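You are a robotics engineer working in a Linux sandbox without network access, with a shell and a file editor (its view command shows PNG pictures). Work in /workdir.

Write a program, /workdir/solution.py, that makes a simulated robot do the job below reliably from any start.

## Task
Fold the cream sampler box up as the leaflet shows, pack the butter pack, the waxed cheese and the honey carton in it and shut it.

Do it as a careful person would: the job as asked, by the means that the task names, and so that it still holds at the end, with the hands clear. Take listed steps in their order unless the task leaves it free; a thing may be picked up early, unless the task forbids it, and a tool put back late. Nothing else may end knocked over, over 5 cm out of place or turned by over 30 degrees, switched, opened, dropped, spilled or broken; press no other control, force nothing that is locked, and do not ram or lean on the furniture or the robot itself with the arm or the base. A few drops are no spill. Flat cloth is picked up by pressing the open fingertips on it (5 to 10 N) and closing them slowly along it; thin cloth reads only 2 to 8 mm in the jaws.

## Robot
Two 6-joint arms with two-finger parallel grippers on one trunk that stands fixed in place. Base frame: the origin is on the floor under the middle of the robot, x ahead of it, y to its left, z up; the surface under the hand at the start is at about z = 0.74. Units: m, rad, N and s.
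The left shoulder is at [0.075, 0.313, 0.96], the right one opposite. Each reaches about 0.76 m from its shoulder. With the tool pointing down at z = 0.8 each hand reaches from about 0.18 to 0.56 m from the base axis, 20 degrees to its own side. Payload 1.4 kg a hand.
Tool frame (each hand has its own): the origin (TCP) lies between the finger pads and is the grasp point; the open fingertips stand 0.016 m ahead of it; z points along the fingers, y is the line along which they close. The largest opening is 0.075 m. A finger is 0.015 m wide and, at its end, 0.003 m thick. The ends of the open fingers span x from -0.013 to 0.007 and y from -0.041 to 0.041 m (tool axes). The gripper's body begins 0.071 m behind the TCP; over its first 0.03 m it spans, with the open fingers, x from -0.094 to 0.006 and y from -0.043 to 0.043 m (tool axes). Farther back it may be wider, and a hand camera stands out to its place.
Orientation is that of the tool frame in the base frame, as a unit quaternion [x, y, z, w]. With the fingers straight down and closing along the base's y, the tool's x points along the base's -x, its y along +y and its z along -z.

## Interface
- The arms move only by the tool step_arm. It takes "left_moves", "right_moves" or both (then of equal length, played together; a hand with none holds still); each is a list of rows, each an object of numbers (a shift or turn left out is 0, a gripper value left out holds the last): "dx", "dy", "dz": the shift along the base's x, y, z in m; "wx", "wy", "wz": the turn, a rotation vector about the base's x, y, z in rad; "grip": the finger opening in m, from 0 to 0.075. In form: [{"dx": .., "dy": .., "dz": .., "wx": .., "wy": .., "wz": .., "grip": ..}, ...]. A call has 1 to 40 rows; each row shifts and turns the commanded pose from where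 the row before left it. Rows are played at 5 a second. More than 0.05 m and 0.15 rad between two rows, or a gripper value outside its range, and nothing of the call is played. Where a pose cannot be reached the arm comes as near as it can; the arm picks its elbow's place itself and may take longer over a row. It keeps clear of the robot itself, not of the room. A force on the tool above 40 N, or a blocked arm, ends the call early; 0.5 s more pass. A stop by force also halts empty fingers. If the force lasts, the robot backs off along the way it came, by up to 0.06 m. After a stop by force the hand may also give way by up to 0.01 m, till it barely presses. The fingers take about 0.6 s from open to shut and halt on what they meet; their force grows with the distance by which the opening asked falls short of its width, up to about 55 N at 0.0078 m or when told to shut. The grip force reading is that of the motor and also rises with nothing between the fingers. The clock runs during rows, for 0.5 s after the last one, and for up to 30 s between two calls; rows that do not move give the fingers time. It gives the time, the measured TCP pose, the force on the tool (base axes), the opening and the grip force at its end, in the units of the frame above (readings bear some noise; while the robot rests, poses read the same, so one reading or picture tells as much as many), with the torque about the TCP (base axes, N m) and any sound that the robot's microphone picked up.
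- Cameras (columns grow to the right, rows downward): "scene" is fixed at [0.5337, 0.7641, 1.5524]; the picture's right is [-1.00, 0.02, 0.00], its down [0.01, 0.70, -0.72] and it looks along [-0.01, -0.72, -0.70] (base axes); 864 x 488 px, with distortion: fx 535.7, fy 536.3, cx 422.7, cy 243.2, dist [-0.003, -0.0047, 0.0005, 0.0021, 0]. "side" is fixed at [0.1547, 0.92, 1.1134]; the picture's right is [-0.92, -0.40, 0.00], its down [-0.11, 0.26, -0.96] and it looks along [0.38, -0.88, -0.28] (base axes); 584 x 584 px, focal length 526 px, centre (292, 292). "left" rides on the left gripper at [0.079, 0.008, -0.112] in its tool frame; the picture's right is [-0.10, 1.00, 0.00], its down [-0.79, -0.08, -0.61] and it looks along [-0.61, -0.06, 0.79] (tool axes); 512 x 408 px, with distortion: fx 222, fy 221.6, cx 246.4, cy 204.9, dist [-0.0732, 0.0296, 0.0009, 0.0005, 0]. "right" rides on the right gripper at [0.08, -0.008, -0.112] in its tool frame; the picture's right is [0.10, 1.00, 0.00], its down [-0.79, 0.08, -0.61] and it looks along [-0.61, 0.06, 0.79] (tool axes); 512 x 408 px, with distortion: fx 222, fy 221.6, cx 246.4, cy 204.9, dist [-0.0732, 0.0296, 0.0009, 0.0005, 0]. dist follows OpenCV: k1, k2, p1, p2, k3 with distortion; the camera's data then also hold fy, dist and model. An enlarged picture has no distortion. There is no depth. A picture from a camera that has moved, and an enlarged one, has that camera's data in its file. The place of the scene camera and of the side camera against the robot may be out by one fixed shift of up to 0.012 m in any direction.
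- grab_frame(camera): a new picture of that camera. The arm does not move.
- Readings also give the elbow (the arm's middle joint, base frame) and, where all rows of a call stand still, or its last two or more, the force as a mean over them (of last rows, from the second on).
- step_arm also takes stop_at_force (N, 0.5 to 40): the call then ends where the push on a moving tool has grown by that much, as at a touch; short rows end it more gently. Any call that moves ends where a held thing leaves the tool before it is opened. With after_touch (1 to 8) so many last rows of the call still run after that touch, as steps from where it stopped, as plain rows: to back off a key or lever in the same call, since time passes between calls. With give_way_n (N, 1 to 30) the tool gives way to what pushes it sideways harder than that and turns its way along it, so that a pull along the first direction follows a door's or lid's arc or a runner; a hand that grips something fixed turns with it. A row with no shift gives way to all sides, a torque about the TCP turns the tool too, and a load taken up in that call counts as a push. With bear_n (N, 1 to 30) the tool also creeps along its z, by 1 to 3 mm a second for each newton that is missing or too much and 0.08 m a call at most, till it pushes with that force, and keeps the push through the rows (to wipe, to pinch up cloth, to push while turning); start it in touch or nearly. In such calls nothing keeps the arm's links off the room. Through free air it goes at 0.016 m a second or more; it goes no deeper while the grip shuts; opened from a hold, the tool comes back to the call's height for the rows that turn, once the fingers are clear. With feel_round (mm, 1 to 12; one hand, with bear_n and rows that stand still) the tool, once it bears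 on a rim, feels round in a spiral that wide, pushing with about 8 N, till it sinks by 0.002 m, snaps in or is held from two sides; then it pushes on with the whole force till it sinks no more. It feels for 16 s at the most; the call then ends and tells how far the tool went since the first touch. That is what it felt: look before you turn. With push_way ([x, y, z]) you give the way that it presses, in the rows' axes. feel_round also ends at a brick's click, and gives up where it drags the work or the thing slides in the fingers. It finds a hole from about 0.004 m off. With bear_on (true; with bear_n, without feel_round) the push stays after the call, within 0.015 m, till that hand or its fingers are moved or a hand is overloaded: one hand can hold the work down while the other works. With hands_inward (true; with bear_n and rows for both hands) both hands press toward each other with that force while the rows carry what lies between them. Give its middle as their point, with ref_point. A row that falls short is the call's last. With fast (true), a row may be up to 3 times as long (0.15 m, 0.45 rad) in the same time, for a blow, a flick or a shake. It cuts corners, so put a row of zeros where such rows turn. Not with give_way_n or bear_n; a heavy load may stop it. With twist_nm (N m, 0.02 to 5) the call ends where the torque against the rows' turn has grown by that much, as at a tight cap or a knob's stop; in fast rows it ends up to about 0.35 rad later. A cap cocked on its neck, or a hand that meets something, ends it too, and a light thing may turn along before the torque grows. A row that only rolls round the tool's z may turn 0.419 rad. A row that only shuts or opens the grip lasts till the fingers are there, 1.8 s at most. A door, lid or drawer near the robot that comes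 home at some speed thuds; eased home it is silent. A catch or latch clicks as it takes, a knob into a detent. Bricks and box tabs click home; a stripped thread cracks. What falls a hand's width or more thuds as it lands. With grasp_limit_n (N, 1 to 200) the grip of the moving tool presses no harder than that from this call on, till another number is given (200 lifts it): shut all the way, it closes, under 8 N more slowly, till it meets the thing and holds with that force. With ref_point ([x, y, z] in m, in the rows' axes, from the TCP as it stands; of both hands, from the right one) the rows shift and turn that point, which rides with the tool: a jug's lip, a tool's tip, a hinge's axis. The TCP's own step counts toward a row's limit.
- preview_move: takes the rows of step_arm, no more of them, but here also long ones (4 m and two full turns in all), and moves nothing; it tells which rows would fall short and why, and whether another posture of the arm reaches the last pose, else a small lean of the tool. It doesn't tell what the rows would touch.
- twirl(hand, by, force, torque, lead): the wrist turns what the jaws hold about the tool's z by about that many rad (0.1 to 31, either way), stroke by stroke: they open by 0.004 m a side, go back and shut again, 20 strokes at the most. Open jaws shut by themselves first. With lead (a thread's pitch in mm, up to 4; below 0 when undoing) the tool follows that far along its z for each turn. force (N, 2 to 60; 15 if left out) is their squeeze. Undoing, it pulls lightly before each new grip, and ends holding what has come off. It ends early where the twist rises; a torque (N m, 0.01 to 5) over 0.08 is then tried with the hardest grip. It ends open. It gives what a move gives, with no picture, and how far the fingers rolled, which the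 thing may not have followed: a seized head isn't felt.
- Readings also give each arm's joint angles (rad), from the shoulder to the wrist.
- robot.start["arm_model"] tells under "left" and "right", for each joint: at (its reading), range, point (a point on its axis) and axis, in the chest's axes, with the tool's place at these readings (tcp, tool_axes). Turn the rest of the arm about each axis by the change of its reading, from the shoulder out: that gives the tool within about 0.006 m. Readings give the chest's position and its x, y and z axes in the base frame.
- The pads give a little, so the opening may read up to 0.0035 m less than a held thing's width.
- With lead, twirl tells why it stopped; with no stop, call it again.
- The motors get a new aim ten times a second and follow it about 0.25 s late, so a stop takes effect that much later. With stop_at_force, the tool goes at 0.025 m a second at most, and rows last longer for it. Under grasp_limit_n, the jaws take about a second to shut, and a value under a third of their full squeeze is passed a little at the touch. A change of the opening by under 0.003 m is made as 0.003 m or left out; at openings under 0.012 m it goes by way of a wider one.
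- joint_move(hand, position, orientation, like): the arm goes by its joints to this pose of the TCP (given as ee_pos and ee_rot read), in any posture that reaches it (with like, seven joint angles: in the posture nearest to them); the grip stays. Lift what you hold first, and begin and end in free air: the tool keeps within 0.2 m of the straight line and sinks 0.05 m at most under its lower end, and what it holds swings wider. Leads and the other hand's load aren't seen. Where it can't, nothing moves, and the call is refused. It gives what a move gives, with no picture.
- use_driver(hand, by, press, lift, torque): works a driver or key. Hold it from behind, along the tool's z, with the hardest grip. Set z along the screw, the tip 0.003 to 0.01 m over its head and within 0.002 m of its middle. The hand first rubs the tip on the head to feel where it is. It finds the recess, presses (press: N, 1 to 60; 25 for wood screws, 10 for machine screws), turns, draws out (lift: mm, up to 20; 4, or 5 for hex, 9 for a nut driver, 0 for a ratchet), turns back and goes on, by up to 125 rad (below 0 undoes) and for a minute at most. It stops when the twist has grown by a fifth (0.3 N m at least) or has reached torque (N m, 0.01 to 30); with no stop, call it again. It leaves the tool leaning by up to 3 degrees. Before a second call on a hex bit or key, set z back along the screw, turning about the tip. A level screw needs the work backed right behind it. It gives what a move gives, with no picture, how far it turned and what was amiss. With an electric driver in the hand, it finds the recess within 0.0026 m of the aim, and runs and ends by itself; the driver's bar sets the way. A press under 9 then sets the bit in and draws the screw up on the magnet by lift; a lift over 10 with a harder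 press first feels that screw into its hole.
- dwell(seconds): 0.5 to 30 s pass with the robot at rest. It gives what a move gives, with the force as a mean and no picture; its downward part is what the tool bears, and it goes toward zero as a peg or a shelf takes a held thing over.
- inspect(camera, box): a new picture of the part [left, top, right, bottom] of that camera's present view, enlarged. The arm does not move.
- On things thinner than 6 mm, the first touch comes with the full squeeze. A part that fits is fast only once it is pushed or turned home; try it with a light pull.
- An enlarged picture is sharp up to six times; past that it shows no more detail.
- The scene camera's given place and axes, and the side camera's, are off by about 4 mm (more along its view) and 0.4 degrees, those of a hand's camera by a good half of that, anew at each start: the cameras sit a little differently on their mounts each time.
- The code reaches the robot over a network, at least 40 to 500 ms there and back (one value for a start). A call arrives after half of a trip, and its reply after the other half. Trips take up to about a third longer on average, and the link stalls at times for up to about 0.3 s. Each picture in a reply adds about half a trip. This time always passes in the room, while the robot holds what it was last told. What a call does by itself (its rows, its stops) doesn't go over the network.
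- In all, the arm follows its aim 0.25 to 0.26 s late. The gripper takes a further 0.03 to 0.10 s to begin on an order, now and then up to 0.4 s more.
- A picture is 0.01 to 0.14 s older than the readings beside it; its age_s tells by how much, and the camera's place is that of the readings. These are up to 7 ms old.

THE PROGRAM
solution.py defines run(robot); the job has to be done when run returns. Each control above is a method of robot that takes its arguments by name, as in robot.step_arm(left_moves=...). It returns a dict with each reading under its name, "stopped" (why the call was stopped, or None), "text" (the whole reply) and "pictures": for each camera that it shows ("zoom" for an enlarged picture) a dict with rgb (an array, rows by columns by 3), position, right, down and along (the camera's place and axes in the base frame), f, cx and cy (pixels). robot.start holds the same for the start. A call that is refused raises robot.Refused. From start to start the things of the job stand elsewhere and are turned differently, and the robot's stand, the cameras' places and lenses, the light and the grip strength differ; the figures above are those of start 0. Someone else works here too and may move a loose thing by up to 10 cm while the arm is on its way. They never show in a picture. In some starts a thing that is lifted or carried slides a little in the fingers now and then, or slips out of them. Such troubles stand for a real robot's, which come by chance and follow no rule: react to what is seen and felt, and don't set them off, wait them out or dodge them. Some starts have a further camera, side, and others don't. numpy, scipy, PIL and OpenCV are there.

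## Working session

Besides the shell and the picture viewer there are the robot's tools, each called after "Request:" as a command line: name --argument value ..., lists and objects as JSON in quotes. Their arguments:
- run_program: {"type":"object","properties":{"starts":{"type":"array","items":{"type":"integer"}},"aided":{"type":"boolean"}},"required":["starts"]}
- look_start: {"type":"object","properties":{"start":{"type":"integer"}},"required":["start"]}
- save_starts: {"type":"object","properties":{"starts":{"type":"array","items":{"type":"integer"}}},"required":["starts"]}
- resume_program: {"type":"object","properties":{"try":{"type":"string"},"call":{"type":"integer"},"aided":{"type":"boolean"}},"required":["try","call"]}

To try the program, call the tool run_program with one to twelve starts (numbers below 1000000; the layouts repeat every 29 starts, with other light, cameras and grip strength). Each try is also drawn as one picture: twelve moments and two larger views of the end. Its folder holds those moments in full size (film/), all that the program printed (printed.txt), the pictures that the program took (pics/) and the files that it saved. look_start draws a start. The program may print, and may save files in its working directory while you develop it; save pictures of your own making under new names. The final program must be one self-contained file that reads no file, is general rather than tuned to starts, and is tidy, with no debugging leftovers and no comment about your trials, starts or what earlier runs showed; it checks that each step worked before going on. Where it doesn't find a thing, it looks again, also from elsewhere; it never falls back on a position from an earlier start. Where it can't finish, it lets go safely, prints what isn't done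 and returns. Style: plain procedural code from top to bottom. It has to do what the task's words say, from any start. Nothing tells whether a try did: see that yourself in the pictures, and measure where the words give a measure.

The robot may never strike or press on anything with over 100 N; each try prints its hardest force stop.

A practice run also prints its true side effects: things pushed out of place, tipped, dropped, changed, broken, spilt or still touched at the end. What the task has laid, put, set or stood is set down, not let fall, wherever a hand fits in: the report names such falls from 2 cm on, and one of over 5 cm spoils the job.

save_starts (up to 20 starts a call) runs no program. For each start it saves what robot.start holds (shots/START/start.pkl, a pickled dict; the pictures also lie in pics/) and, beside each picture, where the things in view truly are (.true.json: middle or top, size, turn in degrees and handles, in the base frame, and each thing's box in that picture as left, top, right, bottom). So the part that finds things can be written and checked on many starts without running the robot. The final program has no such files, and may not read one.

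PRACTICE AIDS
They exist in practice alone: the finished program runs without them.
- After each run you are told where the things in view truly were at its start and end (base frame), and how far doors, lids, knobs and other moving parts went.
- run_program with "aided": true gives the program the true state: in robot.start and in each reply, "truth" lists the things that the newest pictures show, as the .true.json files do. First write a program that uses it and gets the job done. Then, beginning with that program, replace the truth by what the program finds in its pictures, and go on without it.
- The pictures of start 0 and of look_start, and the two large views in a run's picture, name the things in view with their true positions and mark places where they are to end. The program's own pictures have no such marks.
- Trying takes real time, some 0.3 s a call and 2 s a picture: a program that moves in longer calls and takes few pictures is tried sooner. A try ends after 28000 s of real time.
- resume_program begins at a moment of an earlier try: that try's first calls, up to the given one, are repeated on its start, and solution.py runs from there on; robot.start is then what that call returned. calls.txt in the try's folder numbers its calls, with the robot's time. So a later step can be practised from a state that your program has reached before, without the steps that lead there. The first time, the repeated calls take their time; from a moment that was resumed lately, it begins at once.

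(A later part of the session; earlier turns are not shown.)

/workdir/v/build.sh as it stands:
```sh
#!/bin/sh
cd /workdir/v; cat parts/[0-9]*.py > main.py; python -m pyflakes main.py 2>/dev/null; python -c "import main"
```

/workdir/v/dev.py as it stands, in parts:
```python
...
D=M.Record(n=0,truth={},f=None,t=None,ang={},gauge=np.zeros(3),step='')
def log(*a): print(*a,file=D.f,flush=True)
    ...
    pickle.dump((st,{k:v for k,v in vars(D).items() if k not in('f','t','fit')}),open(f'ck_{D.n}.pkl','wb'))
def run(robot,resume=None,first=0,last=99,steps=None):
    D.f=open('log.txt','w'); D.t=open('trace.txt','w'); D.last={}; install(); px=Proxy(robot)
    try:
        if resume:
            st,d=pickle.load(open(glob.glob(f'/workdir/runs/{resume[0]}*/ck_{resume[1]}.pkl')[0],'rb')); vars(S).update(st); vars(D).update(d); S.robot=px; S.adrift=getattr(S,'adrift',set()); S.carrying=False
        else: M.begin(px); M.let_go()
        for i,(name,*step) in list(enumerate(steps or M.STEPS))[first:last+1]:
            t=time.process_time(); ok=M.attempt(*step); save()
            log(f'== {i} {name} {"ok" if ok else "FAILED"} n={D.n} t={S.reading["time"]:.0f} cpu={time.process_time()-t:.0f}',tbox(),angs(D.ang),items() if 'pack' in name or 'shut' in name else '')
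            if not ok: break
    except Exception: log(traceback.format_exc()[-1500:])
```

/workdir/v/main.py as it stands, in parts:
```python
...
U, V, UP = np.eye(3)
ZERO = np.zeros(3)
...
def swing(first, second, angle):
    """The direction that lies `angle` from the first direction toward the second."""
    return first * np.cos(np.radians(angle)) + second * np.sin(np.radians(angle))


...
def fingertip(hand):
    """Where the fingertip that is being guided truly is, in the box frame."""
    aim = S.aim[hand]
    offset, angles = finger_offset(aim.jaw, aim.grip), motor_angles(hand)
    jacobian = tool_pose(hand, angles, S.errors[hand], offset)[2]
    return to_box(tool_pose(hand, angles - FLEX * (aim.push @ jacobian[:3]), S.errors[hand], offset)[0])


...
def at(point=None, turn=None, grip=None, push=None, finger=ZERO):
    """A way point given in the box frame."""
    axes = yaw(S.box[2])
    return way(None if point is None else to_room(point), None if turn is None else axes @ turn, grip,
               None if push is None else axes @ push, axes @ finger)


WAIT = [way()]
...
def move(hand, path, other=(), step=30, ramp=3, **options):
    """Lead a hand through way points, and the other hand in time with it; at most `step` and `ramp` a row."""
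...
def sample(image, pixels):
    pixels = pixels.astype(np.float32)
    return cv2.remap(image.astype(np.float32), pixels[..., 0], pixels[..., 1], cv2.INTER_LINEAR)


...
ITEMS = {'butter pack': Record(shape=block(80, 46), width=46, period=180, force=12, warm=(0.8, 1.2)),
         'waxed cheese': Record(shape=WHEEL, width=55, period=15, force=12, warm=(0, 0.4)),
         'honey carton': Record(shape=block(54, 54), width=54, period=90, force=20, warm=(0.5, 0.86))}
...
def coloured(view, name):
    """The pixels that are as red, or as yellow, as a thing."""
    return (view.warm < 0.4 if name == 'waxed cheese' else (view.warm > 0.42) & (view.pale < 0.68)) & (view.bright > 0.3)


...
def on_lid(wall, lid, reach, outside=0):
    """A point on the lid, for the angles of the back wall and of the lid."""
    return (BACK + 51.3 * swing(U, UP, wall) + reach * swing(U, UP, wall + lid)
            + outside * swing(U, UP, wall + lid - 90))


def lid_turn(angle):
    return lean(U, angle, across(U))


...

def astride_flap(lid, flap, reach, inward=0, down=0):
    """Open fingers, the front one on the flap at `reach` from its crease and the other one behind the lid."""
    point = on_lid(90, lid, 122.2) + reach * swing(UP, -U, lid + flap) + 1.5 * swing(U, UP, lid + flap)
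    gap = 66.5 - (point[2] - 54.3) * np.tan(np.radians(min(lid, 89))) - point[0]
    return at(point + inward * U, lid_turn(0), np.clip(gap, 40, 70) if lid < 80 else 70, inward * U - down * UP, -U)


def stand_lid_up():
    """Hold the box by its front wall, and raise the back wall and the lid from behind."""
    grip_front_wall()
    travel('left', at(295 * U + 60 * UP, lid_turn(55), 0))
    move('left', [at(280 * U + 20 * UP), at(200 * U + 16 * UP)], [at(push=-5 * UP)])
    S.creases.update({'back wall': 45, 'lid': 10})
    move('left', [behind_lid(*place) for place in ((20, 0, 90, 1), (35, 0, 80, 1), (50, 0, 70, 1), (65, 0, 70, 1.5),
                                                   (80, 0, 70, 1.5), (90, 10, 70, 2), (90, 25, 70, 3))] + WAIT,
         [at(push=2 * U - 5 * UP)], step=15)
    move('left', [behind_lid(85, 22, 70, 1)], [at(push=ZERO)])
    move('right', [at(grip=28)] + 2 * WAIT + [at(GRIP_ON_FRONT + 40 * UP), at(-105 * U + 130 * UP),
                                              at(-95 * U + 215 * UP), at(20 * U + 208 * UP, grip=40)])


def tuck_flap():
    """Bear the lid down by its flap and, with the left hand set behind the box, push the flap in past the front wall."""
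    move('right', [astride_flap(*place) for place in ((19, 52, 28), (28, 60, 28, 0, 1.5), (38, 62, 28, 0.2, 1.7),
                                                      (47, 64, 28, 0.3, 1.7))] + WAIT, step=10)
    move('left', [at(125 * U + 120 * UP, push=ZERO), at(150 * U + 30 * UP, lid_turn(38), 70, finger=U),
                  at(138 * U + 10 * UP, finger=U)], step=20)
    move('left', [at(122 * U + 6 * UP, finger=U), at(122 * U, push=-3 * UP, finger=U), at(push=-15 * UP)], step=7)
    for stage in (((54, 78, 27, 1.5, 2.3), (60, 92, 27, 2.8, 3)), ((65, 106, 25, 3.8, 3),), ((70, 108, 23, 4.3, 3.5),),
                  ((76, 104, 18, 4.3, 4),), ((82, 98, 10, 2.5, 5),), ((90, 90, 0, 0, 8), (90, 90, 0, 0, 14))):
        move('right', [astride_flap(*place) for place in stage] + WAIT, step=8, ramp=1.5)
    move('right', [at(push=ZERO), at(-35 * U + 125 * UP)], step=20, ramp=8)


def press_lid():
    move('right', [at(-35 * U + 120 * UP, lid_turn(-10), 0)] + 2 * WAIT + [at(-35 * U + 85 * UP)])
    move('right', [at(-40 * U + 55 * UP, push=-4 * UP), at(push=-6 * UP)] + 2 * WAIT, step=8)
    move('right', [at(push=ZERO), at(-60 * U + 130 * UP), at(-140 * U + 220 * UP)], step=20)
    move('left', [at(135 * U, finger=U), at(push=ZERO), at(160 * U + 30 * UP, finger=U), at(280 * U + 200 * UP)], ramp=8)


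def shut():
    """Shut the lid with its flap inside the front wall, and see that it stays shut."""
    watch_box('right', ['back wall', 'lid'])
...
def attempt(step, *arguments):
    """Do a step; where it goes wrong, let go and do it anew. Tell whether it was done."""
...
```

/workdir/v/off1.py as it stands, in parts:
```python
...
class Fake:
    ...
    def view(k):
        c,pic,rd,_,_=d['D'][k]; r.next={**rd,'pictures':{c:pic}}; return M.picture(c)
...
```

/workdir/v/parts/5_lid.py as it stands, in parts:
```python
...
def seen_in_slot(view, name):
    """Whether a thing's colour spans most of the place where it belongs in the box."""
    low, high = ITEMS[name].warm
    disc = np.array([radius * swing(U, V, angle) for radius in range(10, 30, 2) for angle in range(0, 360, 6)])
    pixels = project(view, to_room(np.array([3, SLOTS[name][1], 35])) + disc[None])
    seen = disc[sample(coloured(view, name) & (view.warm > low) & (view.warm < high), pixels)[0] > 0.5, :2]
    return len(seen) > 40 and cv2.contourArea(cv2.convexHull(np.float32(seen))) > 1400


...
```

View /workdir/w/a.png

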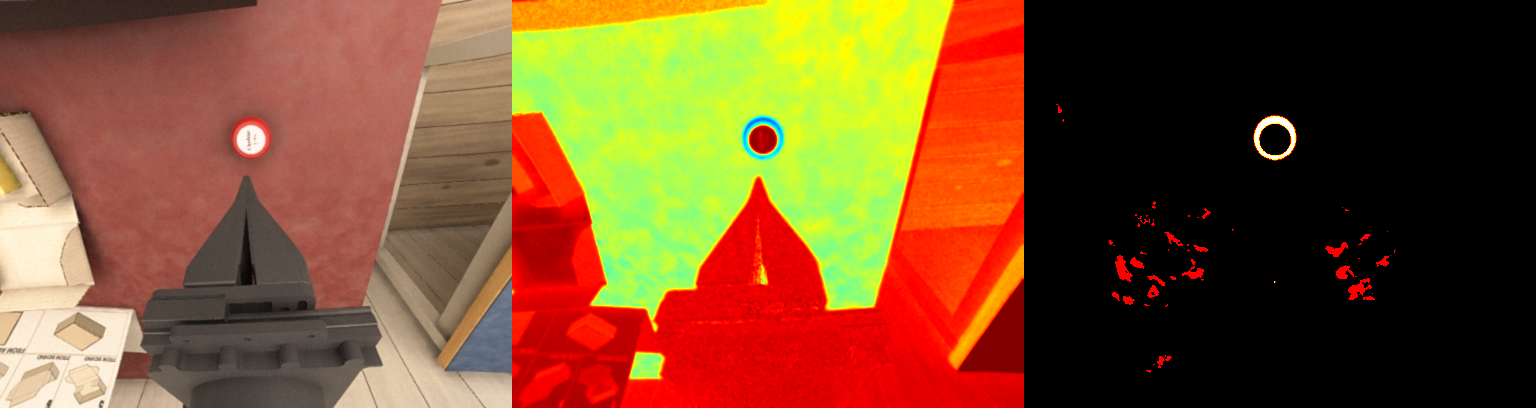

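```bash
cd /workdir && python - <<'E'
import cv2,numpy as np,glob,json,pickle
f=glob.glob('/workdir/runs/083*/pics/636_left.png')[0]
im=cv2.imread(f)[...,::-1]
st,d=pickle.load(open(glob.glob('/workdir/runs/083*/ck_554.pkl')[0],'rb')); t=st['tint']['left']; print(t)
r,g,b=cv2.split(cv2.GaussianBlur(im.astype(np.float32),(0,0),.8)+1)
warm=g/r*t[0]; pale=b/g*t[1]; br=r/t[2]
vis=np.hstack([im[...,::-1],cv2.applyColorMap(np.uint8(np.clip(warm*250,0,255)),cv2.COLORMAP_JET),np.dstack([np.uint8(warm<.4)*255,np.uint8(warm<.46)*255,np.uint8(warm<.52)*255])])
cv2.imwrite('/workdir/w/a.png',vis)
E
```

```text
(np.float32(1.0276669), np.float32(1.0254215), np.float32(148.25357))
```

View /workdir/w/a.png

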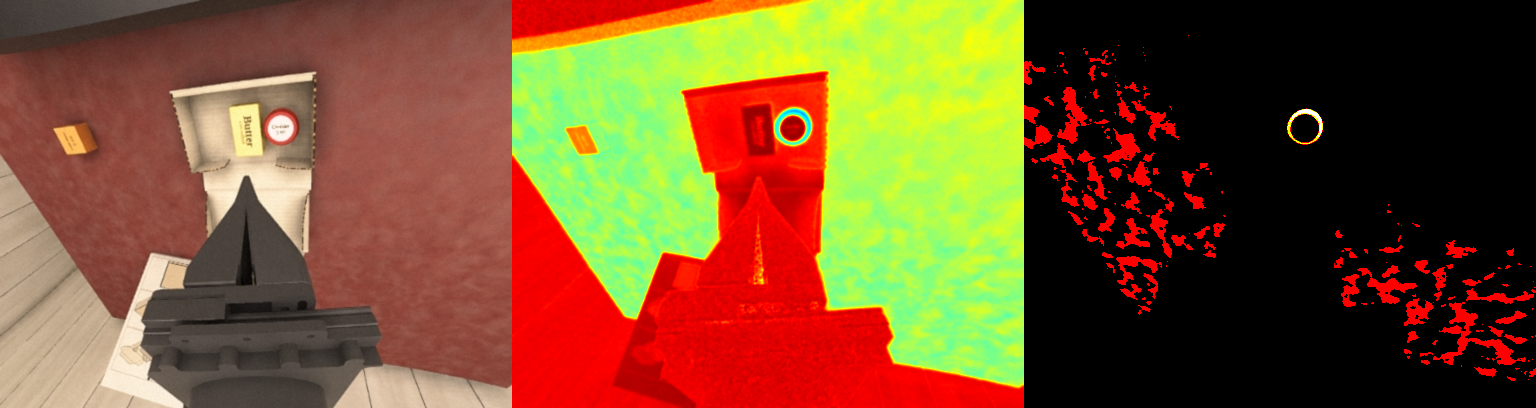

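```bash
cd /workdir && python - <<'E'
p='v/parts/5_lid.py'; s=open(p).read()
s=s.replace('''    low, high = ITEMS[name].warm
    disc =''','''    low, high = ITEMS[name].warm
    colour = ((view.warm < 0.62) & (view.pale > 0.7) if name == 'waxed cheese'
              else (view.warm > low) & (view.warm < high) & (view.pale < 0.62))
    disc =''').replace("sample(coloured(view, name) & (view.warm > low) & (view.warm < high), pixels)[0]","sample(colour, pixels)[0]")
open(p,'w').write(s)
E
sh v/build.sh; cat > solution.py <<'E'
import sys; sys.path.insert(0,'/workdir/v')
import dev
def run(robot): dev.run(robot,resume=('083_start1',554),first=18)
E
python - <<'E'
import cv2,numpy as np,glob,json,pickle
f=glob.glob('/workdir/runs/083*/pics/636_left.png')[0]
im=cv2.imread(f)[...,::-1]; t=(1.0277,1.0254,148)
r,g,b=cv2.split(cv2.GaussianBlur(im.astype(np.float32),(0,0),.8)+1)
warm=g/r*t[0]; pale=b/g*t[1]
np.set_printoptions(precision=2,linewidth=250)
print(warm[128,170:320:4]); print(pale[128,170:320:4]); print(warm[138,50:100:4],pale[138,50:100:4])
E
```

```text
[0.58 0.59 0.64 0.89 0.89 0.88 0.88 0.89 0.89 0.9  0.91 0.91 0.91 0.9  0.89 0.89 0.98 0.98 0.95 0.9  0.95 0.99 0.99 0.57 0.47 0.98 0.97 0.97 0.97 0.97 0.99 0.56 0.43 0.86 0.86 0.83 0.68 0.59]
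[0.86 0.87 0.8  0.83 0.82 0.82 0.82 0.84 0.84 0.84 0.84 0.84 0.83 0.84 0.84 0.79 0.68 0.68 0.65 0.57 0.66 0.69 0.69 0.42 0.9  0.99 0.94 0.96 0.96 0.96 0.98 0.94 0.76 0.81 0.83 0.81 0.74 0.88]
[0.5  0.53 0.69 0.78 0.73 0.73 0.77 0.75 0.52 0.52 0.53 0.49 0.49] [0.85 0.86 0.59 0.52 0.46 0.48 0.52 0.54 0.36 0.4  0.45 0.7  0.87]
```

Request:
resume_program --try "083_start1" --call 554 --aided true

```text
start 1: the program ran to its end; ended at 1554 s after 173 calls; force stops 1, the hardest at 40 N; side effects: none; picture: runs/084_start1/film.png
truly, at the start (base frame, m): cream sampler box middle [0.407, 0.057, 0.741], turned 109.0 degrees; butter pack middle [0.435, 0.307, 0.756], turned -62.0 degrees; cream sampler box inside top [0.406, 0.056, 0.743], turned 109.0 degrees; waxed cheese middle [0.262, 0.276, 0.756], turned 175.0 degrees; honey carton middle [0.245, -0.26, 0.756], turned -163.0 degrees; cream sampler box lid middle [0.238, -0.002, 0.741], turned to -0.0 degrees (shut 90.0, open 0.0); cream sampler box back wall middle [0.32, 0.026, 0.741], turned to -0.0 degrees (shut 90.0, open 0.0); cream sampler box left lid wing middle [0.274, -0.113, 0.741], turned to 0.0 degrees (shut 90.0, open 0.0); cream sampler box right side middle [0.365, 0.177, 0.741], turned to 0.0 degrees (shut 90.0, open 0.0); cream sampler box left back ear middle [0.363, -0.093, 0.741], turned to 0.0 degrees (shut 90.0, open 0.0); cream sampler box right back ear middle [0.279, 0.146, 0.741], turned to 0.0 degrees (shut 90.0, open 0.0); cream sampler box lid flap middle [0.16, -0.03, 0.741], turned to 0.0 degrees (shut 90.0, open 0.0); cream sampler box right lid wing middle [0.197, 0.106, 0.741], turned to 0.0 degrees (shut 90.0, open 0.0); cream sampler box right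 front ear middle [0.452, 0.207, 0.741], turned to -0.0 degrees (shut 90.0, open 0.0); cream sampler box left side middle [0.449, -0.063, 0.741], turned to 0.0 degrees (shut 90.0, open 0.0); cream sampler box front wall middle [0.494, 0.087, 0.741], turned to -0.0 degrees (shut 90.0, open 0.0)
truly, at the end (base frame, m): cream sampler box middle [0.375, -0.161, 0.741], turned 5.0 degrees; butter pack middle [0.374, -0.154, 0.759], turned 95.0 degrees; cream sampler box inside top [0.375, -0.159, 0.743], turned 5.0 degrees; waxed cheese middle [0.321, -0.161, 0.759], turned -176.0 degrees; honey carton middle [0.431, -0.15, 0.759], turned 5.0 degrees; cream sampler box wall top middle [0.381, -0.224, 0.793], turned to 80.8 degrees (shut 90.0, open 0.0); cream sampler box left front ear middle [0.308, -0.231, 0.768], turned to 89.6 degrees (shut 90.0, open 0.0); cream sampler box front wall middle [0.381, -0.228, 0.767], turned to 89.5 degrees (shut 90.0, open 0.0); cream sampler box inner wall middle [0.38, -0.221, 0.769], turned to 98.3 degrees (shut 90.0, open 0.0); cream sampler box left side middle [0.273, -0.17, 0.767], turned to 88.8 degrees (shut 90.0, open 0.0); cream sampler box left back ear middle [0.297, -0.107, 0.768], turned to 95.2 degrees (shut 90.0, open 0.0); cream sampler box left lid wing middle [0.273, -0.06, 0.832], turned to 102.5 degrees (shut 90.0, open 0.0); cream sampler box lid flap middle [0.364, -0.038, 0.895], turned to 75.7 degrees (shut 90.0, open 0.0); cream sampler box right side middle [0.476, -0.152, 0.767], turned to 89.5 degrees (shut 90.0, open 0.0); cream sampler box lid middle [0.364, -0.035, 0.825], turned to 47.8 degrees (shut 90.0, open 0.0); cream sampler box back wall middle [0.367, -0.072, 0.753], turned to 27.7 degrees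 (shut 90.0, open 0.0)
truly, parts that move: cream sampler box lid turns from 90 (shut) to 0 (open) degrees: -0 at the start, -0.4 to 88.8 on the way, 47.8 at the end; cream sampler box back wall turns from 90 (shut) to 0 (open) degrees: -0 at the start, -0 to 90.7 on the way, 27.7 at the end; cream sampler box left lid wing turns from 90 (shut) to 0 (open) degrees: 0 at the start, 0 to 103.4 on the way, 102.5 at the end; cream sampler box right side turns from 90 (shut) to 0 (open) degrees: 0 at the start, 0 to 90.5 on the way, 89.5 at the end; cream sampler box left back ear turns from 90 (shut) to 0 (open) degrees: 0 at the start, 0 to 99.8 on the way, 95.2 at the end; cream sampler box right back ear turns from 90 (shut) to 0 (open) degrees: 0 at the start, 0 to 98 on the way, 95.6 at the end; cream sampler box lid flap turns from 90 (shut) to 0 (open) degrees: 0 at the start, 0 to 136.6 on the way, 75.7 at the end; cream sampler box right lid wing turns from 90 (shut) to 0 (open) degrees: 0 at the start, 0 to 103.5 on the way, 94.7 at the end
```

```bash
cd /workdir && python v/sh.py
```

```text
# 084_start1
  557 box l ok 0.95/276 [307.   -5.2 360.9] err [-0.4  1.2  0.1] 
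  560 waxed  [301.3 412.2   2. ] err [-0.  -1.3] 2
  570 box l ok 0.97/271 [307.   -5.2 361. ] err [-0.3  1.2  0.2] 
== 18 packing the waxed cheese ok n=570 t=1210 cpu=1 [306.  -2.   1.] bw=16 Lw=103 Rs=90 Lbe=95 Rbe=95 fl=56 Rw=104 Rfe=90 Ls=89 fw=89 wt=88 iw=92 Lfe=90  but[ 4.   0.9 19. ] wax[ 1.9 54.  19. ] hon[  -6.3 -362.9   16. ]
  573 box l ok 0.96/276 [307.1  -5.4 361. ] err [-0.3  1.1  0.2] wt=82/88
  577 honey  [ 301.1 -371.     1.3] err [-6.3 -1.5] -1
  587 box r ok 0.93/281 [305.9  -6.7 360.8] err [-1.4 -0.2 -0. ] wt=82/88
== 19 packing the honey carton ok n=587 t=1245 cpu=1 [306.  -2.   1.] bw=16 Lw=103 Rs=90 Lbe=95 Rbe=95 fl=56 Rw=104 Rfe=90 Ls=89 fw=89 wt=88 iw=92 Lfe=90  but[ 4.   0.9 19. ] wax[ 1.9 54.  19. ] hon[  4.  -56.1  19. ]
  590 box r ok 0.86/264 [308.1  -7.3 360.9] err [ 0.8 -0.8  0.1] wt=82/88
  597 box r ok 0.98/296 [360.7 -49.1 448.9] err [-0.7  2.4  0.1] wt=81/88
== 20 turning the box for shutting ok n=597 t=1265 cpu=1 [360. -47.  89.] bw=16 Lw=103 Rs=90 Lbe=95 Rbe=95 fl=56 Rw=104 Rfe=90 Ls=89 fw=89 wt=88 iw=92 Lfe=90  but[ 4.   0.1 19. ] wax[ 1.1 53.  19. ] hon[  3. -57.  19.]
  600 box r ok 0.98/298 [360.3 -48.9 448.9] err [-1.   2.5  0. ] wt=81/88 bw=16/16 lid=1/-0
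  627 box l ok 0.95/274 [361.  -62.3 449.4] err [-1.3  0.2 -0.4] bw=51/51 lid=48/48 fl=57/51 Lbe=96/89 Rbe=97/89
  627 !! shut: the back wall stands at 51 degrees
  634 box r ok 0.96/254 [360.7 -57.1 449.6] err [-1.7  5.4 -0.2] bw=53/51 lid=48/48 Lbe=96/89 Rbe=97/89
  661 box l ok 0.97/342 [365.  -93.6 451.5] err [-1.4 -5.1 -0.3] iw=89/96 bw=25/33 lid=58/48 fl=60/70 Rw=108/98
  661 !! shut: the back wall stands at 25 degrees
  668 box r ok 0.97/338 [365.6 -91.3 451.5] err [-0.8 -2.8 -0.3] iw=89/96 bw=32/33 lid=49/48
  679 * tuck_flap:1344 stopped stopped in row 6 (left hand): the force on the tool passed its limit at 40 N (the readings are from after the stop); the commanded pose is now the measured one
  679 !! shut: stopped in row 6 (left hand): the force on the tool passed its limit at 40 N (the readings are from after the stop); the commanded pose is now the measured one
  688 box r FAIL 0.25/77 [365.6 -91.3 451.5] err [-4.8 30.2 -1.3] iw=89/97 bw=45/36 lid=10/49
  692 box l FAIL 0.32/125 [365.6 -91.3 451.5] err [-4.8 30.2 -1.3] iw=89/97 bw=45/36 lid=10/49
  696 box r ok 0.92/233 [ 368.6 -121.9  452.2] err [-1.7 -0.4 -0.6] iw=89/97 bw=44/36 lid=42/49 Lw=109/103 Rw=107/98
  723 box l ok 0.73/206 [ 370.5 -120.9  453.9] err [-5.8 44.5 -0.9] iw=89/98 bw=139/28 lid=21/48 fl=65/76 Lw=109/102 Rw=107/95
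  723 !! shut: the back wall stands at 139 degrees
== 21 shutting the box FAILED n=727 t=1554 cpu=4 [ 375. -161.   95.] lid=48 bw=28 Lw=102 Rs=90 Lbe=95 Rbe=96 fl=76 Rw=95 Rfe=90 Ls=89 fw=90 wt=81 iw=98 Lfe=90  but[ 7.1  0.4 19. ] wax[ 4.7 53.8 19. ] hon[  6.1 -56.7  19. ]
```

```bash
cd /workdir && python v/sh.py - t 600 627 | cut -c1-250
```

```text
# 084_start1
601 grip_front_wall:1220 R[-60.4 0.7 76.8] e[-2.6 -0.7 -1.8] F[0.1 0.3 0.7] w36.4 box [-2.5 -1.1] 0
602 grip_front_wall:1221 R[-61.5 -0.6 37.1] e[-1.5 0.6 -2.1] F[-0.1 0.4 1.] w36.4 box [-2.5 -1.1] 0
603 pinch:988 R[-62.7 -0.2 37.3] e[-0.3 0.2 -2.3] F[-0.1 -0.6 0.7] w8.6 box [-0.5 -1.] 0 iw=94
604 stand_lid_up:1327 L[293.8 0.7 61.5] e[1.2 -0.7 -1.5] F[-0.5 0.4 1.6] w0.0 box [-0.5 -1.] 0
605 stand_lid_up:1328 L[200.8 0.1 14.3] e[-0.8 -0.1 1.7] F[1.1 -3.1 -1.8] w0.0 R[-62.4 -0.7 37.4] e[-0.6 0.7 -2.4] F[0.6 0.9 5.9] w8.6 box [-0.5 -1.] 1 bw=18
606 stand_lid_up:1330 L[40.7 2.5 117.2] e[-1.1 -2.5 0.3] F[2.9 1.3 0.5] w0.0 R[-61.3 0.4 37.1] e[-1.7 -0.4 -2.1] F[-1.7 -0. 5.7] w8.6 box [-0.5 -1.] 1 lid=20 bw=91
607 stand_lid_up:1333 L[51.8 0.9 118.] e[1.5 -0.9 2.4] F[-0.2 -0.7 1.1] w0.0 R[-63.3 0.2 37.1] e[0.3 -0.2 -2.1] F[-1.3 3.2 2.7] w8.6 box [-0.5 -1.] 1 lid=13
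608 stand_lid_up:1334 R[19.6 -0.4 207.9] e[0.4 0.4 0.1] F[-3. 3.2 -0.7] w39.6 box [-0.5 -1.] 1 wt=85
609 tuck_flap:1340 R[-48.7 1.6 135.7] e[-0.5 -1.6 -8.2] F[-1.1 -1. 5.8] w39.4 box [-0.5 -1.] 1 lid=57 bw=78
610 tuck_flap:1342 L[138.7 1.5 11.9] e[-0.7 -1.5 -1.9] F[1.2 0.9 0.6] w70.0 box [0.5 -1.] 1 Lbe=93
611 tuck_flap:1344 L[121.4 -1.1 5.6] e[0.6 1.1 -5.6] F[3.8 -0. 16.5] w70.6 box [0.5 -1.] 1 lid=42 bw=91 fl=61
612 tuck_flap:1347 R[-49.6 0.8 93.4] e[-0.9 -0.8 -2.7] F[-3.4 0.7 3.7] w57.4 box [-0.5 -2.] 1 lid=54 fl=95
613 tuck_flap:1347 R[-42.1 1.3 80.7] e[-3.7 -1.3 -0.7] F[-4.5 1.4 2.9] w61.7 box [-0.5 -2.] 1 lid=64 bw=86 fl=108
614 tuck_flap:1347 R[-39.7 0.9 71.2] e[-6.6 -0.9 0.5] F[-4.5 1.8 1.8] w70.0 box [-0.5 -2.] 1 lid=67 fl=116
615 tuck_flap:1347 R[-39.2 1.2 69.] e[-10.1 -1.2 -4.7] F[-3.1 -0.3 5.] w70.0 box [-0.5 -2.] 1 fl=118
616 tuck_flap:1347 R[-40.1 0.1 66.3] e[-13.4 -0.1 -6.5] F[-1.9 0.1 6.5] w70.1 box [-0.5 -2.] 1 lid=70
617 tuck_flap:1347 R[-41.1 -1.1 59.8] e[-16.1 1.1 -7.] F[-3.4 0.7 16.4] w70.9 box [-0.5 -2.] 1 lid=75 Lbe=89 Rbe=89
618 tuck_flap:1348 R[-31.6 2.9 121.4] e[-3.4 -2.9 3.6] F[0.8 -0.1 -2.1] w69.7 box [-0.5 -1.] 0 lid=48 fl=69
619 press_lid:1352 R[-45.5 2.4 89.8] e[10.5 -2.4 -4.8] F[-1.6 0.4 3.7] w0.0 box [-0.5 -1.] 0 lid=75
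620 press_lid:1353 R[-51.7 1.9 59.4] e[11.7 -1.9 -4.4] F[-2.3 -0.7 8.7] w0.0 box [0.5 -1.] 0 lid=89 bw=87 fl=27
621 press_lid:1354 R[-140.4 1. 217.8] e[0.4 -1. 2.2] F[1.1 1.4 -1.5] w0.0 box [-13.5 -2.3] 1 lid=50 bw=70 fl=51
622 press_lid:1355 L[279.2 1.2 198.1] e[0.8 -1.2 1.9] F[-1.7 3.1 -1.5] w70.0 box [-13.5 -2.3] 1 lid=48
624 stand_by:307 R[-290.7 62. 228.9] e[-1.7 2.5 1.1] F[0.1 -1.9 0.3] w0.0 box [-13.5 -2.3] 1 bw=51
625 watch_box:897 L[101.4 22.5 251.5] e[1.2 -1.5 -1.5] F[2.9 5.3 -3.2] w0.0 box [-13.5 -2.3] 1
626 watch_box:897 L[101.7 22. 251.8] e[0.9 -1. -1.8] F[0.8 0.5 -0.2] w0.0 box [-13.5 -2.3] 1
```

```bash
cd /workdir && grep -n "def tuck" -A32 w/s2.py | cut -c1-220; grep -n "def fence" -A14 w/s2.py | cut -c1-220
```

```text
166:def tuck(x):
167-    e=x.B@[1,0,0]; R=across(e); key=['fl','lid','bw','Lw','Rw']; d=-e*.010; r=66
168-    def at(b,l,r,T=1.5,U=0,t=55): c,s=cs(b+l); return P(lidpt(x,b,l,r,3)+d,lean(e,np.interp(l,[30,70],[55,42]),R),F=T*(Z*c-e*s)-U*e)
169-    x.go(left=[at(90,45,r,2),at(90,58,r,2)],v=.01); x.st('58',['left'],key)
170-    x.go(right=[P(F=[0,0,0]),P(x.W(-110,0,30)),P(x.W(-105,0,72),lean(-e,12,R))],v=.015,df=8)
171-    x.go(left=[at(90,64,r,2)],right=P(x.W(-92,0,70)),v=.005); x.st('by',H,key); x.zoom('side',x.W(0,0,50),.15)
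172-    x.go(right=[P(x.W(-75,0,62),F=1.5*e),P(x.W(-55,0,58),F=3.5*e),P()],left=P(F=-2*Z-3*e),v=.006); x.st('push',H,key); x.zoom('side',x.W(0,0,50),.15)
173-    x.go(left=[at(90,82,r,3,2),P()],v=.005); x.st('82',H,key)
174-    x.go(right=[P(x.W(-90,0,75),F=[0,0,0]),P(x.W(-90,0,30),lean(-e,25,R)),P(x.W(-76,0,10)),P(x.W(-74,0,0),F=-3*Z),P(F=-12*Z)],v=.012); x.st('stop',['left'],key)
175-    x.go(left=[at(90,92,r,5,1),P()],v=.005); x.st('92',['left'],key)
176-    x.go(left=[P(F=-10*Z-2*e),P(),P()]); x.st('press',['left'],key)
177-    x.go(left=[P(F=[0,0,0]),P(x.W(20,0,180))],right=[P(F=[0,0,0]),P(x.W(-120,0,120))],v=.015,df=8); x.st('free',[],key); x.zoom('side',x.W(0,0,50),.15)
178-    x.done(x.rb.dwell(seconds=20)); x.st('later',[],key)
179-def flappt(x,l,f,r,n=3):
180-    c,s=cs(l); c2,s2=cs(l+f); return x.W(66.5-122.2*s-r*s2-n*c2,0,52.8+122.2*c+r*c2-n*s2*-1)
181:def tuck(x):
182-    e=x.B@[1,0,0]; R=across(e); key=['fl','lid','bw','Lw','Rw']; d=-e*.010; r=70; p=x.W(-63,0,35)
183-    def at(l,T=1.5,U=0,b=90): c,s=cs(b+l); return P(lidpt(x,b,l,r,3)+d,lean(e,np.interp(l,[30,70],[55,42]),R),F=T*(Z*c-e*s)-U*e)
184-    def fl(l,f,N,rr=28): c,s=cs(l+f); return P(flappt(x,l,f,rr),lean(-e,45,R),F=N*(-c*e-s*Z))
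185-    x.go(left=at(22,1,0,85),right=P(F=[0,0,0]))
186-    x.go(right=[P(g=.025),P(),P(),P(p+Z*.04),P(x.W(-100,0,130),lean(-e,45,R),0),P(x.W(-55,0,200)),P(flappt(x,20,52,28,25))]); x.st('above',H,key)
187-    for A in (((28,52,0,1.5,0),(40,62,1,1.5,0),(50,72,2,1.5,.5)),((58,88,4,1.5,2),(64,103,5.5,2,3),(68,112,6,2,3.5)),((72,112,6,5,3),(78,105,5,8,2))):
188-        x.go(left=[at(l,T,U) for l,f,N,T,U in A]+[P()],right=[fl(min(l,70),f,N) for l,f,N,T,U in A]+[P()],v=.01); x.st(str(A[-1]),H,key); x.zoom('side',x.W(0,0,70),.17)
189-    x.go(left=at(82,6,0),right=[P(x.W(-70,0,75),F=[0,0,0]),P(x.W(-100,0,100))],v=.012); x.st('off',['left'],key)
190-    x.go(left=[at(92,8,0),P(F=-12*Z-1*e),P(),P()],v=.005); x.st('92',['left'],key); x.zoom('side',x.W(0,0,50),.15)
191-    x.go(left=[P(F=[0,0,0]),P(x.W(60,0,150)),P(x.W(160,0,220))],right=[P(x.W(-140,0,160))],v=.02,df=8); x.st('free',[],key); x.zoom('side',x.W(0,0,50),.15)
192-    x.done(x.rb.dwell(seconds=20)); x.st('later',[],key)
193-def flappt(x,l,f,r,n=3):
194-    c,s=cs(l); c2,s2=cs(l+f); return x.W(66.5-122.2*s-r*s2+n*c2,0,52.8+122.2*c+r*c2+n*s2)
195:def tuck(x,rr=28):
196-    e=x.B@[1,0,0]; R=across(e); key=['fl','lid','bw','Lw','Rw']; d=-e*.010; r=70; p=x.W(-63,0,35)
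197-    def at(l,T=1.5,U=0,b=90): c,s=cs(b+l); return P(lidpt(x,b,l,r,3)+d,lean(e,np.interp(l,[30,70],[55,42]),R),F=T*(Z*c-e*s)-U*e)
198-    def fl(l,f,U,D): return P(flappt(x,l,f,rr)+e*U*.001,lean(-e,np.interp(l,[20,60],[30,48]),R),F=U*e-D*Z)
199-    x.go(left=at(22,1,0,85),right=P(F=[0,0,0]))
200-    x.go(right=[P(g=.025),P(),P(),P(p+Z*.04),P(x.W(-100,0,130),lean(-e,30,R),0),P(x.W(-55,0,200)),P(flappt(x,19,52,rr,20))]); x.st('above',H,key); x.setframe()
201-    x.go(right=[fl(19,52,0,0),fl(28,60,0,1.5),fl(40,62,.2,1.7),fl(50,64,.3,1.7),P()],v=.01); x.st('50',H,key); x.zoom('side',x.W(0,0,70),.17)
202-    x.go(left=[P(x.W(95,0,120),F=[0,0,0]),P(x.W(95,0,30)+d,lean(e,12,R)),P(x.W(82,0,10)+d),P(x.W(74,0,6)+d)],v=.02)
203-    x.go(left=[P(x.W(73,0,0)+d,F=-3*Z),P(F=-15*Z)],v=.008); x.st('fence',H,key); x.zoom('side',x.W(0,0,70),.17)
204-    for A in (((55,80,2.3,2.2),(60,95,4.6,2.3)),((64,108,7,2.4),(66,110,7.5,2.5)),((70,110,7.5,3),(76,108,7,4))):
205-        x.go(right=[fl(*a) for a in A]+[P()],v=.008,df=1.5); x.st(str(A[-1]),H,key); x.zoom('scene',x.W(0,0,70),.17)
206-    x.go(right=[P(x.ctip('right')-e*.008,F=-2*Z),P(x.W(-75,0,70),F=[0,0,0]),P(x.W(-80,0,110))],v=.012); x.st('off',[],key)
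207-    x.go(right=[P(x.W(-35,0,115),lean(-e,25,R)),P(x.W(-35,0,85)),P(x.W(-40,0,55),F=-5*Z),P(F=-12*Z),P(),P()],v=.012); x.st('92',['right'],key); x.zoom('side',x.W(0,0,50),.15)
208-    x.go(right=[P(F=[0,0,0]),P(x.W(-80,0,160))],v=.02,df=8); x.st('up',[],key)
209-    x.go(left=[P(F=[0,0,0]),P(x.W(100,0,20)),P(x.W(160,0,160))],v=.02,df=8); x.st('free',[],key); x.zoom('side',x.W(0,0,50),.15)
210-    x.done(x.rb.dwell(seconds=20)); x.st('later',[],key)
211-def corner(x,l,f,a=28,b=28,F=(0,0,0),bw=90):
212-    e=x.B@[1,0,0]; D=lambda t:np.array([-cs(t)[1],cs(t)[0]]); N=lambda t:np.array(cs(t))
213-    K=np.array([66.5,52.8])+122.2*D(l); A=K-a*D(l)+1.5*N(l); Bq=K+b*D(l+f)+1.5*N(l+f); m=(A+Bq)/2; d=A-Bq
214-    return P(x.W(m[0],0,m[1]),lean(e,-np.degrees(np.arctan2(d[1],d[0])),across(e)),np.linalg.norm(d)/1000,F)
215:def tuck(x,a=28,b=28):
216-    e=x.B@[1,0,0]; R=across(e); key=['fl','lid','bw','Lw','Rw']
217-    c=corner(x,38,60,a,b); x.go(right=[P(x.W(10,0,215),c[1],c[2]),P(x.W(25,0,190))])
218-    x.go(right=[P(x.W(20,0,170)),corner(x,42,60,a,b,-1.5*Z),P()],left=[P(),P(x.W(110,0,140),F=[0,0,0]),P(x.W(200,0,200))],v=.012); x.st('on',['right'],key); x.zoom('side',x.W(0,0,70),.17)
219-    for A in (((44,75),(46,90)),((48,100),(50,110)),((58,110),(66,110)),((71,110),(76,108))):
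220-        x.go(right=[corner(x,l,f,a,b,-1.5*Z) for l,f in A]+[P(),P()],v=.008); x.st(str(A[-1]),['right'],key)
221-    x.zoom('side',x.W(0,0,70),.17)
222-    def back(l,g,t,F): 
223-        Rr=lean(-e,t,R); return P(lidpt(x,90,l,122.2-a,1.5)-Rr[:,1]*np.sign(Rr[:,1]@e)*g/2,Rr,g,F)
224-    x.go(right=[back(77,.05,25,-2*Z),back(78,.065,10,-3*Z),P()],v=.008); x.st('open',['right'],key)
225-    x.go(right=[back(92,.065,5,-6*Z),P(F=-12*Z),P(),P()],v=.008); x.st('down',['right'],key); x.zoom('side',x.W(0,0,50),.15)
226-    x.go(right=[P(F=[0,0,0]),P(x.W(-70,0,170))],v=.02,df=8); x.st('free',[],key); x.zoom('side',x.W(0,0,50),.15)
227-    x.done(x.rb.dwell(seconds=20)); x.st('later',[],key)
228-def astride(x,l,f,b,U,Dn,wmax=.07):
229-    e=x.B@[1,0,0]; D=lambda t:np.array([-cs(t)[1],cs(t)[0]]); N=lambda t:np.array(cs(t))
230-    K=np.array([66.5,52.8])+122.2*D(l); Bq=K+b*D(l+f)+1.5*N(l+f); w=np.clip(66.5-(Bq[1]-52.8-1.5)*np.tan(np.radians(min(l,89)))-Bq[0],40,wmax*1000) if l<80 else wmax*1000
231-    return P(x.W(Bq[0]+w/2+U,0,Bq[1]),across(e),w/1000,U*e-Dn*Z)
232:def tuck(x):
233-    e=x.B@[1,0,0]; R=across(e); key=['fl','lid','bw','Lw','Rw']; d=-e*.010
234-    x.go(right=[P(x.W(20,0,205),R,.04)])
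235-    x.go(right=[astride(x,19,52,28,0,0),astride(x,28,60,28,0,1.5),astride(x,38,62,28,.2,1.7),astride(x,47,64,28,.3,1.7),P()],v=.01); x.st('47',H,key)
236-    Rf=lean(e,38,R); off=outer(Rf,e,.07)
237-    x.go(left=[P(x.W(125,0,120),F=[0,0,0]),P(x.W(150,0,30)+d,Rf,.07,off=off),P(x.W(138,0,10)+d,off=off),P(x.W(128,0,6)+d,off=off)],v=.02)
238-    x.go(left=[P(x.W(126,0,0)+d,F=-3*Z,off=off),P(F=-15*Z,off=off)],v=.008); x.st('fence',H,key); x.zoom('side',x.W(0,0,70),.17)
239-    for A in (((54,78,27,1.5,2.3),(60,92,27,2.8,3)),((65,106,25,3.8,3),),((70,108,23,4.3,3.5),),((76,104,18,4.3,4),),((82,98,10,2.5,5),),((90,90,0,0,8),(90,90,0,0,14))):
240-        x.go(right=[astride(x,*a) for a in A]+[P()],v=.008,df=1.5); x.st(str(A[-1]),['right'],key)
241-    x.zoom('side',x.W(0,0,70),.17)
242-    x.go(right=[P(F=[0,0,0]),P(x.W(-40,0,170))],v=.02,df=8); x.st('up',[],key)
243-    x.go(left=[P(F=[0,0,0]),P(x.W(130,0,50)),P(x.W(220,0,160))],v=.02,df=8); x.st('free',[],key); x.zoom('side',x.W(0,0,50),.15)
244-    x.done(x.rb.dwell(seconds=20)); x.st('later',[],key)
245-def press(x):
246-    e=x.B@[1,0,0]; R=across(e); key=['fl','lid','bw','Lw','Rw','Lbe','Rbe']
247-    x.go(right=[P(x.W(-35,0,120),lean(-e,10,R),0),P(x.W(-35,0,85))])
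248-    x.go(right=[P(x.W(-40,0,55),F=-4*Z),P()],v=.008); x.st('4',['right'],key)
249-    x.go(right=[P(F=-12*Z),P(),P()]); x.st('12',['right'],key)
250-    x.go(right=[P(F=-25*Z),P(),P()]); x.st('25',['right'],key); x.zoom('side',x.W(0,0,50),.15)
251-    x.go(right=[P(F=[0,0,0]),P(x.W(-140,0,220))],v=.02,df=8); x.st('up',[],key)
252-    x.go(left=[P(F=[0,0,0]),P(x.W(130,0,50)),P(x.W(260,0,200))],v=.02,df=8); x.st('free',[],key); x.zoom('side',x.W(0,0,50),.15)
253-    x.done(x.rb.dwell(seconds=30)); x.st('later',[],key); x.zoom('scene',x.W(0,0,50),.18)
```

```bash
cd /workdir
python - <<'E'
p='v/parts/5_lid.py'; s=open(p).read()
a=s.index('def astride_flap'); b=s.index('def stand_lid_up')
s=s[:a]+'''def on_flap(lid, flap, reach):
    return on_lid(90, lid, 122.2) + reach * swing(UP, -U, lid + flap) + 1.5 * swing(U, UP, lid + flap)


'''+s[b:]
a=s.index('def tuck_flap'); b=s.index('def press_lid')
s=s[:a]+'''def tuck_flap():
    """Bear the lid down by its flap and, with the left hand set behind the box, push the flap in past the front wall."""
    move('right', [at(on_flap(lid, flap, 28), lid_turn(0), 40, -down * UP, -U)
                   for lid, flap, down in ((19, 52, 0), (28, 60, 1.5), (38, 62, 1.7), (47, 64, 1.7))] + WAIT, step=10)
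    move('left', [at(125 * U + 120 * UP, push=ZERO), at(150 * U + 30 * UP, lid_turn(38), 70, finger=U),
                  at(138 * U + 10 * UP, finger=U)], step=20)
    move('left', [at(120 * U + 6 * UP, finger=U), at(120 * U, push=-3 * UP, finger=U), at(push=-15 * UP)], step=7)
    push = 1.5 * U - 2.3 * UP
    for lid, flap, reach in ((54, 78, 27), (58, 92, 27), (62, 102, 26), (66, 106, 24), (69, 106, 22), (72, 105, 19),
                             (75, 103, 16), (79, 100, 12), (83, 96, 7), (87, 93, 3), (90, 90, 0)):
        front = on_flap(lid, flap, reach)
        gap = 57 if lid > 80 else np.clip(66.5 - (front[2] - 54.3) * np.tan(np.radians(lid)) - front[0], 40, 62)
        for _ in range(3):
            move('right', [at(front + gap * U, grip=gap, push=push, finger=U)] + WAIT, step=8, ramp=1.5)
            lag = front + gap * U - fingertip('right')
            push = np.clip(push + (0.13, 0, 0.4) * lag, (0, 0, -20), (7, 0, -1.5))
            if np.linalg.norm(lag[::2]) < 4:
                break
    move('right', [at(push=ZERO), at(-35 * U + 125 * UP)], step=20, ramp=8)


'''+s[b:]
s=s.replace("(view.pale < 0.62))","(view.pale < 0.74))")
open(p,'w').write(s)
E
sh v/build.sh; sed -i 's/for _ in range(4):\n        try/XX/' v/main.py; python - <<'E'
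p='/workdir/v/dev.py'; s=open(p).read()
s=s.replace("def run(robot,resume=None,first=0,last=99,steps=None):","def once(step,*a):\n    try: step(*a); return True\n    except M.Trouble as e: log(' ',D.n,'!!',e); return False\ndef run(robot,resume=None,first=0,last=99,steps=None,single=False):").replace("ok=M.attempt(*step)","ok=(once if single else M.attempt)(*step)")
open(p,'w').write(s)
E
cat > solution.py <<'E'
import sys; sys.path.insert(0,'/workdir/v')
import dev
def run(robot): dev.run(robot,resume=('084_start1',597),first=21,single=True)
E
```

```text
(no output)
```

Request:
resume_program --try "084_start1" --call 597 --aided true

```text
start 1: the program ran to its end; ended at 1356 s after 48 calls; force stops 0; side effects: none; picture: runs/085_start1/film.png
truly, at the start (base frame, m): cream sampler box middle [0.407, 0.057, 0.741], turned 109.0 degrees; butter pack middle [0.435, 0.307, 0.756], turned -62.0 degrees; cream sampler box inside top [0.406, 0.056, 0.743], turned 109.0 degrees; waxed cheese middle [0.262, 0.276, 0.756], turned 175.0 degrees; honey carton middle [0.245, -0.26, 0.756], turned -163.0 degrees; cream sampler box lid middle [0.238, -0.002, 0.741], turned to -0.0 degrees (shut 90.0, open 0.0); cream sampler box back wall middle [0.32, 0.026, 0.741], turned to -0.0 degrees (shut 90.0, open 0.0); cream sampler box left lid wing middle [0.274, -0.113, 0.741], turned to 0.0 degrees (shut 90.0, open 0.0); cream sampler box right side middle [0.365, 0.177, 0.741], turned to 0.0 degrees (shut 90.0, open 0.0); cream sampler box left back ear middle [0.363, -0.093, 0.741], turned to 0.0 degrees (shut 90.0, open 0.0); cream sampler box right back ear middle [0.279, 0.146, 0.741], turned to 0.0 degrees (shut 90.0, open 0.0);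 cream sampler box lid flap middle [0.16, -0.03, 0.741], turned to 0.0 degrees (shut 90.0, open 0.0); cream sampler box right lid wing middle [0.197, 0.106, 0.741], turned to 0.0 degrees (shut 90.0, open 0.0); cream sampler box right front ear middle [0.452, 0.207, 0.741], turned to -0.0 degrees (shut 90.0, open 0.0); cream sampler box left side middle [0.449, -0.063, 0.741], turned to 0.0 degrees (shut 90.0, open 0.0); cream sampler box front wall middle [0.494, 0.087, 0.741], turned to -0.0 degrees (shut 90.0, open 0.0)
truly, at the end (base frame, m): cream sampler box middle [0.36, -0.046, 0.741], turned 0.0 degrees; butter pack middle [0.36, -0.042, 0.759], turned 90.0 degrees; cream sampler box inside top [0.36, -0.044, 0.743], turned 0.0 degrees; waxed cheese middle [0.307, -0.043, 0.759], turned 179.0 degrees; honey carton middle [0.417, -0.043, 0.759], turned -1.0 degrees; cream sampler box lid flap middle [0.361, 0.019, 0.916], turned to 44.9 degrees (shut 90.0, open 0.0); cream sampler box lid middle [0.361, 0.044, 0.842], turned to 46.6 degrees (shut 90.0, open 0.0); cream sampler box left lid wing middle [0.268, 0.026, 0.843], turned to 103.2 degrees (shut 90.0, open 0.0); cream sampler box right lid wing middle [0.454, 0.025, 0.843], turned to 103.3 degrees (shut 90.0, open 0.0); cream sampler box back wall middle [0.361, 0.037, 0.761], turned to 51.1 degrees (shut 90.0, open 0.0); cream sampler box left back ear middle [0.287, 0.015, 0.767], turned to 95.5 degrees (shut 90.0, open 0.0); cream sampler box right back ear middle [0.434, 0.014, 0.767], turned to 95.7 degrees (shut 90.0, open 0.0); cream sampler box left side middle [0.259, -0.045, 0.767], turned to 89.0 degrees (shut 90.0, open 0.0); cream sampler box wall top middle [0.36, -0.11, 0.793], turned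 to 85.9 degrees (shut 90.0, open 0.0); cream sampler box right side middle [0.462, -0.047, 0.767], turned to 89.6 degrees (shut 90.0, open 0.0); cream sampler box inner wall middle [0.36, -0.106, 0.768], turned to 93.3 degrees (shut 90.0, open 0.0)
truly, parts that move: cream sampler box lid turns from 90 (shut) to 0 (open) degrees: -0 at the start, -0.4 to 85.8 on the way, 46.6 at the end; cream sampler box back wall turns from 90 (shut) to 0 (open) degrees: -0 at the start, -0 to 90.7 on the way, 51.1 at the end; cream sampler box left lid wing turns from 90 (shut) to 0 (open) degrees: 0 at the start, 0 to 103.4 on the way, 103.2 at the end; cream sampler box right side turns from 90 (shut) to 0 (open) degrees: 0 at the start, 0 to 90.5 on the way, 89.6 at the end; cream sampler box left back ear turns from 90 (shut) to 0 (open) degrees: 0 at the start, 0 to 96.1 on the way, 95.5 at the end; cream sampler box right back ear turns from 90 (shut) to 0 (open) degrees: 0 at the start, 0 to 96.1 on the way, 95.7 at the end; cream sampler box lid flap turns from 90 (shut) to 0 (open) degrees: 0 at the start, 0 to 94.3 on the way, 44.9 at the end; cream sampler box right lid wing turns from 90 (shut) to 0 (open) degrees: 0 at the start, 0 to 103.5 on the way, 103.3 at the end
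```

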